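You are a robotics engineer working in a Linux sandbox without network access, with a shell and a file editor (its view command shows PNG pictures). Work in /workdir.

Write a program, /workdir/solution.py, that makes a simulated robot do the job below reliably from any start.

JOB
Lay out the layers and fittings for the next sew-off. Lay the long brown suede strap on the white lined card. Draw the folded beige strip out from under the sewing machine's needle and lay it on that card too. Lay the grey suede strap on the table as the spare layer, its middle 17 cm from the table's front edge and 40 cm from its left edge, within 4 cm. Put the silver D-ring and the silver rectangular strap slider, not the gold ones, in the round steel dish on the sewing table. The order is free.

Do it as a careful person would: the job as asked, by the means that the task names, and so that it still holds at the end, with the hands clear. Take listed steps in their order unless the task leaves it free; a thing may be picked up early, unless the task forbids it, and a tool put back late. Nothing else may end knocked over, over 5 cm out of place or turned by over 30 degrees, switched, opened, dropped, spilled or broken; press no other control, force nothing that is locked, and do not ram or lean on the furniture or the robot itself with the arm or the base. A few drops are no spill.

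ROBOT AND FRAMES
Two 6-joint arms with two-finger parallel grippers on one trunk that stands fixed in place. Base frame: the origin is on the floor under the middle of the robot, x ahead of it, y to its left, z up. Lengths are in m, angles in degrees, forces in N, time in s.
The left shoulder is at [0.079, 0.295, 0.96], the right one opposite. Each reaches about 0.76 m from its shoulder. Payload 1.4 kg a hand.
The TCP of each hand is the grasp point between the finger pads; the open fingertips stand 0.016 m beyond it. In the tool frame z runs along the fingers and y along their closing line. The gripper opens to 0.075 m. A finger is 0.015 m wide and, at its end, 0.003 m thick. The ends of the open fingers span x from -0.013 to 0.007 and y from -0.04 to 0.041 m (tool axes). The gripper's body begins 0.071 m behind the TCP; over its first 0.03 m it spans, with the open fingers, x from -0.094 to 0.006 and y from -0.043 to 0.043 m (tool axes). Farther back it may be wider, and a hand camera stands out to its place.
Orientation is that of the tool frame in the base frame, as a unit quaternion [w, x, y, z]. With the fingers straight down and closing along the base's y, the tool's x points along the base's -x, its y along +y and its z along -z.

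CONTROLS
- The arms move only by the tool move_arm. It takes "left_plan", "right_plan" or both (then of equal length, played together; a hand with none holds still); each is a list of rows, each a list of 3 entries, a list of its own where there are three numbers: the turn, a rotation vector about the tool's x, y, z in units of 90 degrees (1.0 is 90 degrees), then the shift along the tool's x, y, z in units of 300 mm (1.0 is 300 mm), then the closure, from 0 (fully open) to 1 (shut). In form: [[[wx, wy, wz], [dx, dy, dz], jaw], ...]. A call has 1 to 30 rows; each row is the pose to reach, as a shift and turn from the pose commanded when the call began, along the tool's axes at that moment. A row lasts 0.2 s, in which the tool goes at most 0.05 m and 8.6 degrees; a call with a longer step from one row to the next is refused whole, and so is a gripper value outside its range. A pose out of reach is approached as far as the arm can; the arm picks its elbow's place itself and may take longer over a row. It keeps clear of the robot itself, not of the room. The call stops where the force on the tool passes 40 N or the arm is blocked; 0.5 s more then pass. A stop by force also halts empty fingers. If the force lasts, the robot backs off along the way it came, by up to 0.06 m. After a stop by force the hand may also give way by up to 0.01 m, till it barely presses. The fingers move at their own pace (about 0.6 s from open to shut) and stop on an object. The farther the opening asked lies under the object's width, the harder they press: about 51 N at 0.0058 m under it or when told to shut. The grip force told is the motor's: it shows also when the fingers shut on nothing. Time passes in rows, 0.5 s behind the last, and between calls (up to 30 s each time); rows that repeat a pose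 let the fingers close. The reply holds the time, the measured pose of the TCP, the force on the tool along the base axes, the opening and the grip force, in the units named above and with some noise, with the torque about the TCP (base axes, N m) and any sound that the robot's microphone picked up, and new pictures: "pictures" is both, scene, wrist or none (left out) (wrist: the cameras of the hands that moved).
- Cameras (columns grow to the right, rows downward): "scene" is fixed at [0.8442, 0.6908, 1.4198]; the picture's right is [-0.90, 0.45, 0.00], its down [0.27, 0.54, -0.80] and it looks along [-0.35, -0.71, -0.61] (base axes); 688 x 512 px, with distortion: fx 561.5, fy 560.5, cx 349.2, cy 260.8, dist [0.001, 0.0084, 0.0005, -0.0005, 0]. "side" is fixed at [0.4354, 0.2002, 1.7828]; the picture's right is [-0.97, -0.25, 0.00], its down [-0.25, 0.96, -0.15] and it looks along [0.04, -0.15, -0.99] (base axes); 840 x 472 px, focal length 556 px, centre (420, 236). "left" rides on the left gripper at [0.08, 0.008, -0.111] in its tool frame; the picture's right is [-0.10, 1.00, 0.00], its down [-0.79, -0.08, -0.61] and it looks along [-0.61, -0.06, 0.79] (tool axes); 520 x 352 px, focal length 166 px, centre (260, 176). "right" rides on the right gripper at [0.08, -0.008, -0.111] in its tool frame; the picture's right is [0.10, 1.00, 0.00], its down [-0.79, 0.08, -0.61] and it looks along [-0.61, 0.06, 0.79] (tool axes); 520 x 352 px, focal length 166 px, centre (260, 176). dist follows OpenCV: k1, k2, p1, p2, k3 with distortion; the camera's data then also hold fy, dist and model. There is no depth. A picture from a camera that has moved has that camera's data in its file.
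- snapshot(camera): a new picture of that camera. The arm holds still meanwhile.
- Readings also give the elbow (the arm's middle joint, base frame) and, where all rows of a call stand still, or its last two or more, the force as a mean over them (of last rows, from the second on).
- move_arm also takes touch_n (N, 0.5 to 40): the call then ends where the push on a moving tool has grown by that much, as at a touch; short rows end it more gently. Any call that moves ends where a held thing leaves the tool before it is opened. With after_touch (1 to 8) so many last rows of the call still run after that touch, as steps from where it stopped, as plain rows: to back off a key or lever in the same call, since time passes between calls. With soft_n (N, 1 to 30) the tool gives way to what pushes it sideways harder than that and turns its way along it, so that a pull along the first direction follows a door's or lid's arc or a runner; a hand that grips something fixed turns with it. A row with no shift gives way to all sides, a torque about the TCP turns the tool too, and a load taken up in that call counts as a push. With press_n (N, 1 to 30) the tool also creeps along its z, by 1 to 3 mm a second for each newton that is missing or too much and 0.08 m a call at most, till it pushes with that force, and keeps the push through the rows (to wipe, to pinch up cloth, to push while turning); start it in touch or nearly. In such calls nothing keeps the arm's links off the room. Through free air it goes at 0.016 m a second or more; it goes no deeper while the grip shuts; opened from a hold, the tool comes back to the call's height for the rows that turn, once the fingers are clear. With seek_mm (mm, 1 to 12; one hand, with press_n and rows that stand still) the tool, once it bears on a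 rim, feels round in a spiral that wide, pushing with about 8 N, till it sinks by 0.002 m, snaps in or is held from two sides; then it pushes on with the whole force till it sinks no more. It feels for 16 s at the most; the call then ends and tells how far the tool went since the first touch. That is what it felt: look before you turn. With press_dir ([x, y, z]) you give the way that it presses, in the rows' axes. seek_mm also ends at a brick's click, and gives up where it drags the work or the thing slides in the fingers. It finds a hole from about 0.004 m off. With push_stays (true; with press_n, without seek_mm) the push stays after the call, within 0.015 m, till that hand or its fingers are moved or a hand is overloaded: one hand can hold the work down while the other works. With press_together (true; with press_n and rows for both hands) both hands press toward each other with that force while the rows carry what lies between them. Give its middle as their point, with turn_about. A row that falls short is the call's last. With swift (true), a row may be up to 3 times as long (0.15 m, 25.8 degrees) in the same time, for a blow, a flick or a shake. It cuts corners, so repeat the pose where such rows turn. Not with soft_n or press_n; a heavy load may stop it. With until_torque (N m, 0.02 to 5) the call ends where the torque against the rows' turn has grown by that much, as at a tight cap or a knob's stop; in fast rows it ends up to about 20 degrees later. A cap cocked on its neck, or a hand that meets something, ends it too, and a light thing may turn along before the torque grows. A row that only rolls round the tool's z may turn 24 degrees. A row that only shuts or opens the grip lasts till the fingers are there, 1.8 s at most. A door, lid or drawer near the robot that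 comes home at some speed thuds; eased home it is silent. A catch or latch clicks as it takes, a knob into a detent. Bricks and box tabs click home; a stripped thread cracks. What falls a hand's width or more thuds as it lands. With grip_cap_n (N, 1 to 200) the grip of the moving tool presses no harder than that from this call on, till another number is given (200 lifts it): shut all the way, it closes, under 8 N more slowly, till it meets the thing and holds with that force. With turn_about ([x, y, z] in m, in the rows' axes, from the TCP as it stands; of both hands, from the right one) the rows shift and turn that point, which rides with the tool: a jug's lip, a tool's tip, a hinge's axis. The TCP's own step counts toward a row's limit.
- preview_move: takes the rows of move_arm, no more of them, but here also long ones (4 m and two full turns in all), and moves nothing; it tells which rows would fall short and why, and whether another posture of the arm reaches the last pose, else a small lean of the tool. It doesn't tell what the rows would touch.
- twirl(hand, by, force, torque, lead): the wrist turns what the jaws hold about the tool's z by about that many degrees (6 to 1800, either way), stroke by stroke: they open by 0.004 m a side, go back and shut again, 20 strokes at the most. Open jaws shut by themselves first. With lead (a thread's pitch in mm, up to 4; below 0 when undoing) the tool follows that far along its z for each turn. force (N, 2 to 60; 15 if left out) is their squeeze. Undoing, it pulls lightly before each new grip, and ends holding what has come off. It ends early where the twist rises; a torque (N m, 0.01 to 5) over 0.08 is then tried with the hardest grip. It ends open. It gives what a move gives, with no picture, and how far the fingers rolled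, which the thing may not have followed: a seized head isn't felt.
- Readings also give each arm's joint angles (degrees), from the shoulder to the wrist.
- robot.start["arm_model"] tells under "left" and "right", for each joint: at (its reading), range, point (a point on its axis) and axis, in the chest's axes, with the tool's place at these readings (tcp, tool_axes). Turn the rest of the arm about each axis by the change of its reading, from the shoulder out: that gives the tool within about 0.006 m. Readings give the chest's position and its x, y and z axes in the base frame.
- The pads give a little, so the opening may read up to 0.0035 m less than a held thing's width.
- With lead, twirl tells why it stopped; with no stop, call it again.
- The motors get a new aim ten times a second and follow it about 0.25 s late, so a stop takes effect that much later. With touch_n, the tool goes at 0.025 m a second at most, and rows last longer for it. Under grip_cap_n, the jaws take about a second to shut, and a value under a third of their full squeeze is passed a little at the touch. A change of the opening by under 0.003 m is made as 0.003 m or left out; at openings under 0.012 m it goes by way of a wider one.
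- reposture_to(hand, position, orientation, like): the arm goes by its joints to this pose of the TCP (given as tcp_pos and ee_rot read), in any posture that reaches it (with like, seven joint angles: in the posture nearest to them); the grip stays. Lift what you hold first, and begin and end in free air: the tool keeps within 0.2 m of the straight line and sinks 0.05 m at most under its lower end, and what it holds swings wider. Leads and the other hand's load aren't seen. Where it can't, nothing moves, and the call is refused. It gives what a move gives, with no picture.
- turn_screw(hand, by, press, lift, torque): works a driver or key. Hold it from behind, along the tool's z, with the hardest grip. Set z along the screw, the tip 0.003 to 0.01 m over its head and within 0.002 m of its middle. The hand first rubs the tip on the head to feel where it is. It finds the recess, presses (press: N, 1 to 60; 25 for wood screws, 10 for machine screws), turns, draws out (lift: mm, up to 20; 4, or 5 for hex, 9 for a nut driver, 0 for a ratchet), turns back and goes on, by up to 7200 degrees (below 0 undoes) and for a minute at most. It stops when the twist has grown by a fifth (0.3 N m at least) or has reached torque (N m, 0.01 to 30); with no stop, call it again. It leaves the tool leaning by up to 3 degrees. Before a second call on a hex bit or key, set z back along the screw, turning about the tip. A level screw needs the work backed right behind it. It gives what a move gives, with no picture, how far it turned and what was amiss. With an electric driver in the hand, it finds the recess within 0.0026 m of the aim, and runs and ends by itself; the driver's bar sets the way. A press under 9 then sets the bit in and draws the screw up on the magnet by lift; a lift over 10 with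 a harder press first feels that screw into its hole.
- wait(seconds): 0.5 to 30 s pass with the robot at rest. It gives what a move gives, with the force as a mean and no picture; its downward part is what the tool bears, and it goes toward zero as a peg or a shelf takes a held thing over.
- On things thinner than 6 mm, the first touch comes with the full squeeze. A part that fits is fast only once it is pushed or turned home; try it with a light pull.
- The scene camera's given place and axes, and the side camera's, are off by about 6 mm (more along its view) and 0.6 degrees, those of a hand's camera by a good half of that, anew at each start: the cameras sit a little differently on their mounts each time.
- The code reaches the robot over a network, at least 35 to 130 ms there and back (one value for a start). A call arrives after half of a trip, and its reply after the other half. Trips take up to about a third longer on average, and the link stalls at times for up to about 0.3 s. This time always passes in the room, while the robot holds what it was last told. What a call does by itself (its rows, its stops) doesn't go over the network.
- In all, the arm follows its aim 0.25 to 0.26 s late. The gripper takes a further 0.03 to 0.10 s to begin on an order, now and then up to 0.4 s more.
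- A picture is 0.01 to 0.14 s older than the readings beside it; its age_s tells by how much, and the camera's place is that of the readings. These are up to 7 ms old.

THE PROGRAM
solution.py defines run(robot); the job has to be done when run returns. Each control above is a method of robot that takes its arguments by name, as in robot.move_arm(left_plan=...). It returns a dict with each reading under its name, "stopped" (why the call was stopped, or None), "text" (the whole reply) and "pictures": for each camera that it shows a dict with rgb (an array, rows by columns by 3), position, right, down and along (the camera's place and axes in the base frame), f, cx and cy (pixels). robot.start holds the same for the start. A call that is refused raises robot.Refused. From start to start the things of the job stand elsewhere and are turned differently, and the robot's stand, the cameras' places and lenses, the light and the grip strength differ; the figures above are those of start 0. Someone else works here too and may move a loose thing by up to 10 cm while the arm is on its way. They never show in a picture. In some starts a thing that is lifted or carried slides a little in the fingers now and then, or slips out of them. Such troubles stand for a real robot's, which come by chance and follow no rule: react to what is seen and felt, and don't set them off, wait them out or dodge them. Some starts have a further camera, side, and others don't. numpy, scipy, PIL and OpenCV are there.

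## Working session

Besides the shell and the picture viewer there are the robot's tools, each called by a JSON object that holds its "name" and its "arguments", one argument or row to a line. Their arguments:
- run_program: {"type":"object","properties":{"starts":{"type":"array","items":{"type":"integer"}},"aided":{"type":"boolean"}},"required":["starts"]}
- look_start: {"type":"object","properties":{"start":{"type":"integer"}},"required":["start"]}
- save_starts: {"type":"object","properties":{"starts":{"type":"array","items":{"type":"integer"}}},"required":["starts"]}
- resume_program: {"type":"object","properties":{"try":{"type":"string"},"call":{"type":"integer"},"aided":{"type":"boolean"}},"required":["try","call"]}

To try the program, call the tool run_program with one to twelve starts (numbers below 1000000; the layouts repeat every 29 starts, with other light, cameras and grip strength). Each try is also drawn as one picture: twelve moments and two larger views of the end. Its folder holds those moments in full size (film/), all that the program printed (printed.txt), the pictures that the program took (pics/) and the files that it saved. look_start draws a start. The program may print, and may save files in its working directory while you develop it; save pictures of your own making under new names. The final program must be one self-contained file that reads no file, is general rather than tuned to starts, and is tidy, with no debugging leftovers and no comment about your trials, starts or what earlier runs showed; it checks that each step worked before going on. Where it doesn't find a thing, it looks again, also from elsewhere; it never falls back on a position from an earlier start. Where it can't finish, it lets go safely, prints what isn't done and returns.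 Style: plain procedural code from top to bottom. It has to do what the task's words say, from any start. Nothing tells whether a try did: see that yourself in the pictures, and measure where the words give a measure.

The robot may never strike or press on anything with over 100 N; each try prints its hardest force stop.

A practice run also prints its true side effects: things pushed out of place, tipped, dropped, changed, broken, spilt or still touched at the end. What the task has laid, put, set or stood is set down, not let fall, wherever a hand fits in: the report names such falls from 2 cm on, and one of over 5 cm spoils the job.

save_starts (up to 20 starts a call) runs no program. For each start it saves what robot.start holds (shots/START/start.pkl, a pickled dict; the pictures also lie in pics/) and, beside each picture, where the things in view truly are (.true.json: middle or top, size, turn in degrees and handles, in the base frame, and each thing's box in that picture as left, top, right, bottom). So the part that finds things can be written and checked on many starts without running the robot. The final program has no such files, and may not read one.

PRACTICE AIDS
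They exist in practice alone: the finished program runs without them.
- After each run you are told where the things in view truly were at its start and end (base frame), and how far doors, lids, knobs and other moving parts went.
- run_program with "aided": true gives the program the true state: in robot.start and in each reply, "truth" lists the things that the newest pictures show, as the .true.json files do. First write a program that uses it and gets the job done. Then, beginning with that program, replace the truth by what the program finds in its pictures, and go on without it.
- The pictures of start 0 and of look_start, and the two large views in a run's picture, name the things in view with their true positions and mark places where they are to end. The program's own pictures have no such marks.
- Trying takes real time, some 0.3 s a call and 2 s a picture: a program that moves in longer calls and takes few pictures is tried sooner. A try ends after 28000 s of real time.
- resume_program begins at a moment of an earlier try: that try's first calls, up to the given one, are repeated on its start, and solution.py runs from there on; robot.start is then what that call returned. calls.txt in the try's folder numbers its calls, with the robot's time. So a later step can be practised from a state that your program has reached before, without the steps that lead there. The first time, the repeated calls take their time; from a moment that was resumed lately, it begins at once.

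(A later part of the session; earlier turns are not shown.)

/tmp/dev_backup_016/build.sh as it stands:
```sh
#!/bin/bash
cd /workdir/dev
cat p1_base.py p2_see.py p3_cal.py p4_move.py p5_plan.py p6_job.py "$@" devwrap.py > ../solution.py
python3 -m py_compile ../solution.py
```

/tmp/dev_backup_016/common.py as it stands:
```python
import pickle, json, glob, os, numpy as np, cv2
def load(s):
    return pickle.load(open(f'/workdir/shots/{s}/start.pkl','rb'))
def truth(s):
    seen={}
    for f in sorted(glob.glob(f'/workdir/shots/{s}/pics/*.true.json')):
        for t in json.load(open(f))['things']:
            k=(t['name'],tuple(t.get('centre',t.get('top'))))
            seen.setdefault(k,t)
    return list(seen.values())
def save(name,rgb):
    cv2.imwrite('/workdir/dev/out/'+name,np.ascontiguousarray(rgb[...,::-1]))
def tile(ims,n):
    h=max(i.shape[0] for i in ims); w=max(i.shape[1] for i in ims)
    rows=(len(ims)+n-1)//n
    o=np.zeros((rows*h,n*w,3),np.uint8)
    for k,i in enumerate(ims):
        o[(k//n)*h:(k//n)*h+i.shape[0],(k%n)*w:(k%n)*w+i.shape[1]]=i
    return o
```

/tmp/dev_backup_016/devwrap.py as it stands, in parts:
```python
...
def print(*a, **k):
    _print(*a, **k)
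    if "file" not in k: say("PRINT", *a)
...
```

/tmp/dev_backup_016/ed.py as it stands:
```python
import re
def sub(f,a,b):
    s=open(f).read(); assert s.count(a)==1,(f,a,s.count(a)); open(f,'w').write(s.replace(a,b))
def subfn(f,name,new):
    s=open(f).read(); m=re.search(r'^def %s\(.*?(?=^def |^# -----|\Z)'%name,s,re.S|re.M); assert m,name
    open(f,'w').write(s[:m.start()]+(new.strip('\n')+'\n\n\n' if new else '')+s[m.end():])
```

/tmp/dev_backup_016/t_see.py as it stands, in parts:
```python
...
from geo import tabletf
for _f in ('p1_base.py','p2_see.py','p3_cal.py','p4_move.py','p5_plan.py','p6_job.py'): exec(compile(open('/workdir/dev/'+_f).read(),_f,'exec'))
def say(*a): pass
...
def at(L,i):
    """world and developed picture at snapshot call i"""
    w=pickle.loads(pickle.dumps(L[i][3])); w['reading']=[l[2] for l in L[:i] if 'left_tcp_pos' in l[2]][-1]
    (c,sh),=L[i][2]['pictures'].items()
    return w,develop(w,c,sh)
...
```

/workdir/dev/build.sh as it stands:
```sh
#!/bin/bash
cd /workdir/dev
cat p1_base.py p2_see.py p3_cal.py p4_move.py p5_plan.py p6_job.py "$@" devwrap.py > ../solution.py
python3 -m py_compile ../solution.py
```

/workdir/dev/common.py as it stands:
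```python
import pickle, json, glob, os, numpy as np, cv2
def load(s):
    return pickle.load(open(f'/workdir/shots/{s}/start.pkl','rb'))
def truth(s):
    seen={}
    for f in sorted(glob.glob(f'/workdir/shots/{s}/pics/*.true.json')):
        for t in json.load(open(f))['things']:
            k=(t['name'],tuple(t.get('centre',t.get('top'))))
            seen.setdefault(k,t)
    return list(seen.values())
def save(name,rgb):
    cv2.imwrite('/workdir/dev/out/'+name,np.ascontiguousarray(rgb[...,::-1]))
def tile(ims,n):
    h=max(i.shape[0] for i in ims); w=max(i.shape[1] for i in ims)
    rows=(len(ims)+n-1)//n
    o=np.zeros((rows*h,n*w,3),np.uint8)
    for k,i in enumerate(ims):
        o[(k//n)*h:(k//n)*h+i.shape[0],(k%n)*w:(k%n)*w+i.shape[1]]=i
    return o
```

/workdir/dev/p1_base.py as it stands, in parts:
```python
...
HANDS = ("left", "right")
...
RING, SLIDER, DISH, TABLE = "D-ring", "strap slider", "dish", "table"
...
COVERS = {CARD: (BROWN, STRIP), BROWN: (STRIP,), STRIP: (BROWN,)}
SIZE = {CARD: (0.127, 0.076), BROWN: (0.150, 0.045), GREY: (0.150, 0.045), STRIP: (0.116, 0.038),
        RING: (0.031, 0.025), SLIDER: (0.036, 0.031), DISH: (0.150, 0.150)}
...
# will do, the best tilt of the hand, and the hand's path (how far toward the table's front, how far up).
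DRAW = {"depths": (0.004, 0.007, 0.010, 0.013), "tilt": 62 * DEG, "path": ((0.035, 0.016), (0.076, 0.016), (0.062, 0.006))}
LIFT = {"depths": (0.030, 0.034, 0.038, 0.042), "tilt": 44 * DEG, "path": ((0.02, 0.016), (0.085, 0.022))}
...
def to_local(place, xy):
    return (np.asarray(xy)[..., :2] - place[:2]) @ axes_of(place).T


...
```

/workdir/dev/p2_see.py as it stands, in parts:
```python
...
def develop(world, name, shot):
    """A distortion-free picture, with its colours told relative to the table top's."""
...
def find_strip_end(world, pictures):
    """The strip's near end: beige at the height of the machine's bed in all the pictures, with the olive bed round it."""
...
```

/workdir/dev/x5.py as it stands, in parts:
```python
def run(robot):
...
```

View /workdir/dev/out/a.png

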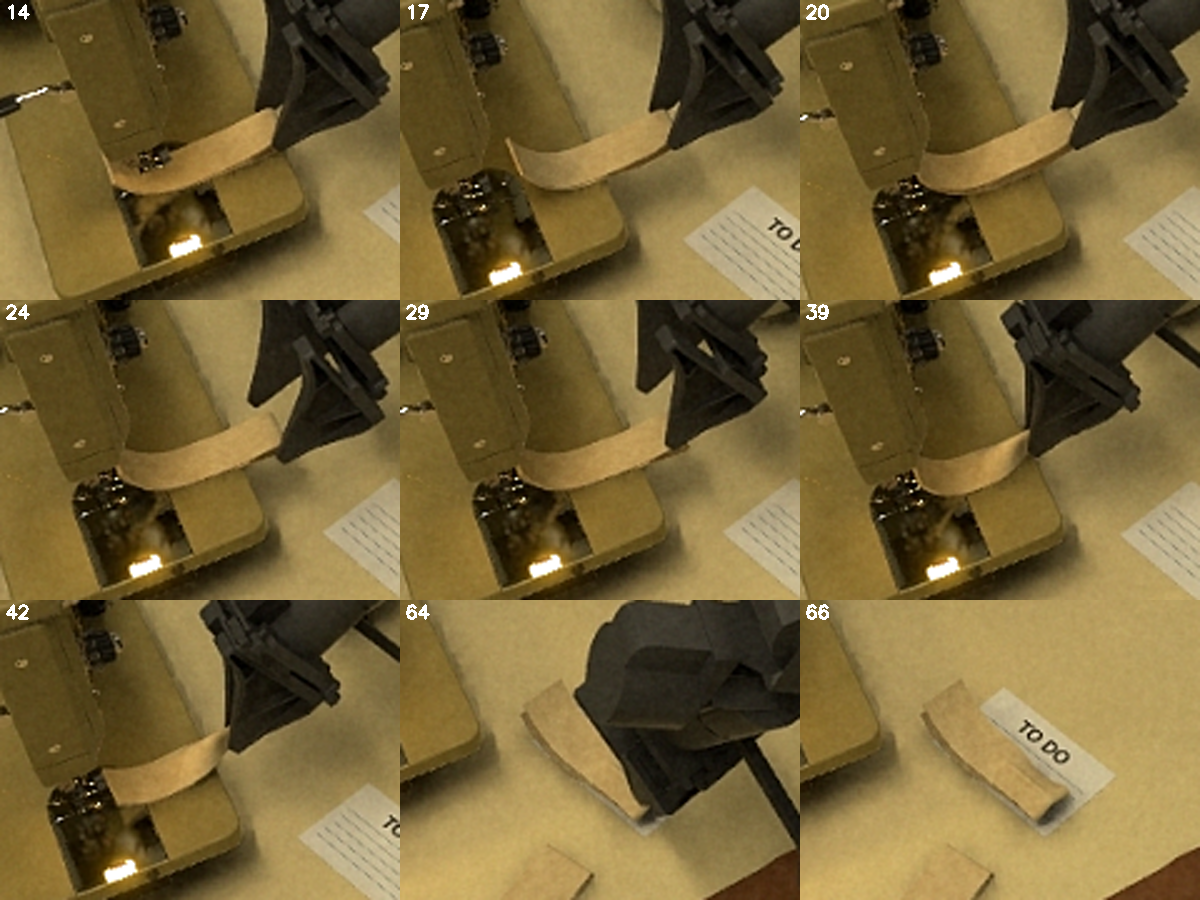

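```bash
cd /workdir/dev && python3 - <<'E'
from ed import *
sub('p1_base.py','((0.035, 0.016), (0.076, 0.016), (0.062, 0.006))','((0.035, 0.016), (0.095, 0.016), (0.066, 0.004))')
sub('p1_base.py','STRIP: (0.116, 0.038)','STRIP: (0.126, 0.038)')
E
cat t_see.py; cat t_end6.py; cat rep.py
```

```text
import sys,time
sys.path.insert(0,'/workdir/dev')
from common import *
from geo import tabletf
for _f in ('p1_base.py','p2_see.py','p3_cal.py','p4_move.py','p5_plan.py','p6_job.py'): exec(compile(open('/workdir/dev/'+_f).read(),_f,'exec'))
def say(*a): pass
def mkworld(d,s=None):
    w={'reading':d,'arms':{h:read_arm(d,h) for h in HANDS},'camera errors':{'scene':np.zeros(6),'side':np.zeros(6)}}
    if s is not None:
        T=tabletf(s); o=T([-0.01,0.76,0]); v=T([1,0,0])-T([0,0,0]); w['table']=np.array([o[0],o[1],np.arctan2(v[1],v[0])])
    return w
def places(s):
    T=tabletf(s); o={}
    for t in truth(s):
        n={'job card':CARD,'D-ring':RING,'strap slider':SLIDER,'fittings dish':DISH}.get(t['name'])
        if n: o[n]=np.array([*t['centre'][:2],t['yaw']*DEG])
        if t['name']=='suede strap':
            c=np.array(t['own_corners']); v=c[2]-c[1]
            o[BROWN if np.linalg.norm(T([0.16,0.36,0.76])-t['centre'])<0.03 else GREY]=np.array([*t['centre'][:2],np.arctan2(v[1],v[0])])
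    return o
if __name__=='__main__':
  for s in range(int(sys.argv[1]),int(sys.argv[2])):
    d=load(s); w=mkworld(d,s); tr=places(s)
    for cam in sys.argv[3:]:
        t0=time.time(); p=develop(w,cam,d['pictures'][cam])
        f={n:find_sheet(w,p,n) for n in (CARD,BROWN,GREY)}; f[DISH]=find_dish(w,p); f.update(find_fittings(w,p))
        out=[]
        for n in (CARD,BROWN,GREY,DISH,RING,SLIDER):
            if n not in f: out.append('   --------   '); continue
            e=f[n]['place']-tr[n]; dd=np.linalg.norm(e[:2])*1000
            out.append('%.2f%s%3d/%3d'%(f[n]['score'],'!!' if dd>45 else '  ',dd,0 if n==DISH else wrap(e[2],2*np.pi if n==RING else np.pi)/DEG))
        print('%2d %5s'%(s,cam),' |'.join(out),'%.1f'%(time.time()-t0))
def getlog(run):
    run=glob.glob('/workdir/runs/'+run+'*')[0]; return pickle.load(open(run+'/log.pkl','rb'))
def at(L,i):
    """world and developed picture at snapshot call i"""
    w=pickle.loads(pickle.dumps(L[i][3])); w['reading']=[l[2] for l in L[:i] if 'left_tcp_pos' in l[2]][-1]
    (c,sh),=L[i][2]['pictures'].items()
    return w,develop(w,c,sh)
def showview(v):
    c=v['colours']; return (np.clip(np.stack([c[...,0]*0.7+0.6,c[...,1]*2+0.4,c[...,2]*3+0.4],-1),0,1)*255*v['seen'][...,None]).astype(np.uint8)
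def showev(e,k=1):
    return np.repeat((np.clip(e*k,-1,1)*127+128).astype(np.uint8)[...,None],3,-1)
from t_see import *
import multiprocessing as mp
def fse(world,pictures,floor):
    middle, half = ((0.45, -0.76), (0.3, 0.7))
    step, suede, around, total = 0.002, 0, 0, 0.05
    for picture in pictures:
        view = top_view(world, picture, world[TABLE], np.subtract(middle, half), np.add(middle, half), step, BED_Z + 0.009)
        weight = view["seen"] * np.minimum(1, 0.002 / pixel_size(view["camera"], view["points"])) ** 2
        beige = np.maximum(colour_evidence(view, STRIP), 0) * np.clip(5 * view["colours"][..., 0] + 2.2, 0, 1)
        olive = np.clip((-0.05-cv2.blur(view["colours"], (3, 3))[..., 1])/0.1,0,1) if floor<0 else cv2.blur(view["colours"], (3, 3))[..., 1] < -0.15
        suede, total = suede + weight * beige, total + weight
        around = around + weight * (1 - beige) * np.maximum(olive, abs(floor))
    x, y = np.meshgrid(*[np.arange(-0.07, 0.0701, step)] * 2)
    lane = np.abs(y) < SIZE[STRIP][1] / 2
    inner, ahead = lane & (x >= 0) & (x < 0.04), lane & (x < -0.01)
    outer = (x > -0.018) & (x < 0.03) & (np.abs(y) < 0.04) & ~inner
    shares = [cv2.filter2D(image / total, -1, mask / mask.sum()) for image, mask in ((suede, inner), (around, outer), (suede, ahead))]
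    scores = shares[0] * shares[1] * (1 - shares[2]) ** 2
    cell = np.unravel_index(scores.argmax(), scores.shape); p=view['points'][cell]; s=scores[cell]
    scores[np.linalg.norm(view['points']-p,axis=-1)<0.06]=0
    c2=np.unravel_index(scores.argmax(), scores.shape)
    return '%s %.2f/%.2f@%s'%((to_local(world[TABLE],p)*1000).round().astype(int),s,scores[c2],(to_local(world[TABLE],view['points'][c2])*100).round().astype(int))
def one(run):
    cv2.setNumThreads(1)
    L=pickle.load(open(run+'/log.pkl','rb')); idx=[k for k,l in enumerate(L) if l[0]=='snapshot']
    n=[j for j,i in enumerate(idx) if 'offcuts' in L[i][3]][0]
    w,_=at(L,idx[n]); w0=dict(w); w0['reading']=L[0][2]
    P=[develop(w0,c,s) for c,s in L[0][2]['pictures'].items()]+[at(L,i)[1] for i in idx[:n]]
    P2=[p for p in P if p['name']!='side']
    return run[14:]+' '+' | '.join([fse(w,P,0),fse(w,P,-0.2),fse(w,P2,-0.2)])
if __name__=='__main__':
    for o in mp.Pool(4).map(one,sorted(sum([glob.glob('/workdir/runs/'+a+'*') for a in sys.argv[1:]],[]))): print(o)
# short report of a batch: python3 rep.py 011
import sys,glob,re
for run in sorted(glob.glob('/workdir/runs/'+sys.argv[1]+'*')):
    T=open(run+'/say.txt').read().replace('array','').replace('np.float64','')
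    print('##',run[14:],re.findall(r'miss (\S+)',T),'touch z',[round(float(x.split()[2])*1000) for x in re.findall(r'touch \[(.*?)\]',T)],'rel',[round(float(x.split()[2])*1000) for x in re.findall(r'release \S+ \[(.*?)\]',T)],'gap',[round(float(x)*1000,1) for x in re.findall(r' gap (\S+)',T)])
    for l in T.split('\n'):
        if re.search('SHORT|STOP|Mishap|detour|Error|Not done',l): print('   ',re.sub(' +',' ',l)[:170])
```

```bash
cd /workdir/dev && cat > t_end7.py <<'E'
from t_see import *
import multiprocessing as mp
def one(run):
    cv2.setNumThreads(1)
    L=pickle.load(open(run+'/log.pkl','rb')); idx=[k for k,l in enumerate(L) if l[0]=='snapshot']
    n=[j for j,i in enumerate(idx) if 'offcuts' in L[i][3]][0]
    w,_=at(L,idx[n]); w0=dict(w); w0['reading']=L[0][2]
    P=[develop(w0,c,s) for c,s in L[0][2]['pictures'].items()]+[at(L,i)[1] for i in idx[:n]]
    P2=[p for p in P if p['name']!='side']
    o=[]
    for Q in (P,P2,[p for p in P if p['name'] in HANDS]):
        f=find_strip_end(w,Q); o.append('%s %.2f'%((to_local(w[TABLE],f['place'])*1000).round().astype(int)-[356,-660],f['score']))
    return run[14:]+' '+' | '.join(o)
if __name__=='__main__':
    for o in mp.Pool(2).map(one,sorted(sum([glob.glob('/workdir/runs/'+a+'*') for a in sys.argv[1:]],[]))): print(o)
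E
time python3 t_end7.py 016 014 011
```

```text
011_start60 [ 5 -6] 0.76 | [ 5 -6] 0.73 | [ 1 -6] 0.60
011_start62 [ 3 -4] 0.76 | [ 3 -6] 0.71 | [ 1 -6] 0.67
011_start64 [ 1 -4] 0.65 | [-3 -4] 0.60 | [-13  -6] 0.53
011_start65 [-3 -8] 0.60 | [-5 -8] 0.63 | [-7 -6] 0.58
011_start71 [ 3 -6] 0.75 | [ 3 -6] 0.71 | [ 1 -6] 0.66
011_start75 [ 3 -4] 0.72 | [ 3 -4] 0.67 | [ 1 -4] 0.60
014_start104 [ 3 -8] 0.69 | [ 3 -8] 0.70 | [ 3 -6] 0.55
014_start89 [ 3 -4] 0.73 | [ 3 -6] 0.67 | [ 1 -6] 0.62
014_start91 [1 0] 0.77 | [1 0] 0.73 | [-1  0] 0.69
014_start92 [ 3 -8] 0.63 | [ 3 -8] 0.71 | [-3 -8] 0.59
014_start93 [1 0] 0.67 | [-3  0] 0.63 | [-9 -2] 0.60
014_start94 [-3 -6] 0.62 | [-5 -6] 0.63 | [-7 -2] 0.61
016_start120 [ 3 -2] 0.79 | [ 3 -2] 0.77 | [ 1 -2] 0.69
016_start123 [-1  0] 0.53 | [-3  2] 0.60 | [-11   2] 0.51
016_start124 [ 3 -4] 0.75 | [ 3 -4] 0.70 | [-3 -6] 0.60
016_start126 [ 1 -6] 0.48 | [-3 -6] 0.54 | [-3 -6] 0.54
016_start128 [ 1 -2] 0.48 | [ 1 -2] 0.63 | [ 1 -2] 0.54
016_start132 [ 3 -4] 0.56 | [ 3 -4] 0.65 | [-1 -4] 0.52
016_start133 [ 3 -2] 0.67 | [ 1 -2] 0.69 | [-1  0] 0.61
016_start135 [ 1 -8] 0.74 | [ 1 -8] 0.70 | [ 1 -8] 0.63
016_start142 [ 3 -2] 0.72 | [ 1 -2] 0.71 | [-1 -2] 0.64
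016_start144 [ 3 -6] 0.74 | [ 3 -6] 0.69 | [ 1 -6] 0.65
real	0m27.146s
user	0m45.920s
sys	0m2.469s
```

```bash
cd /workdir/dev && ./build.sh
```

```text
(no output)
```

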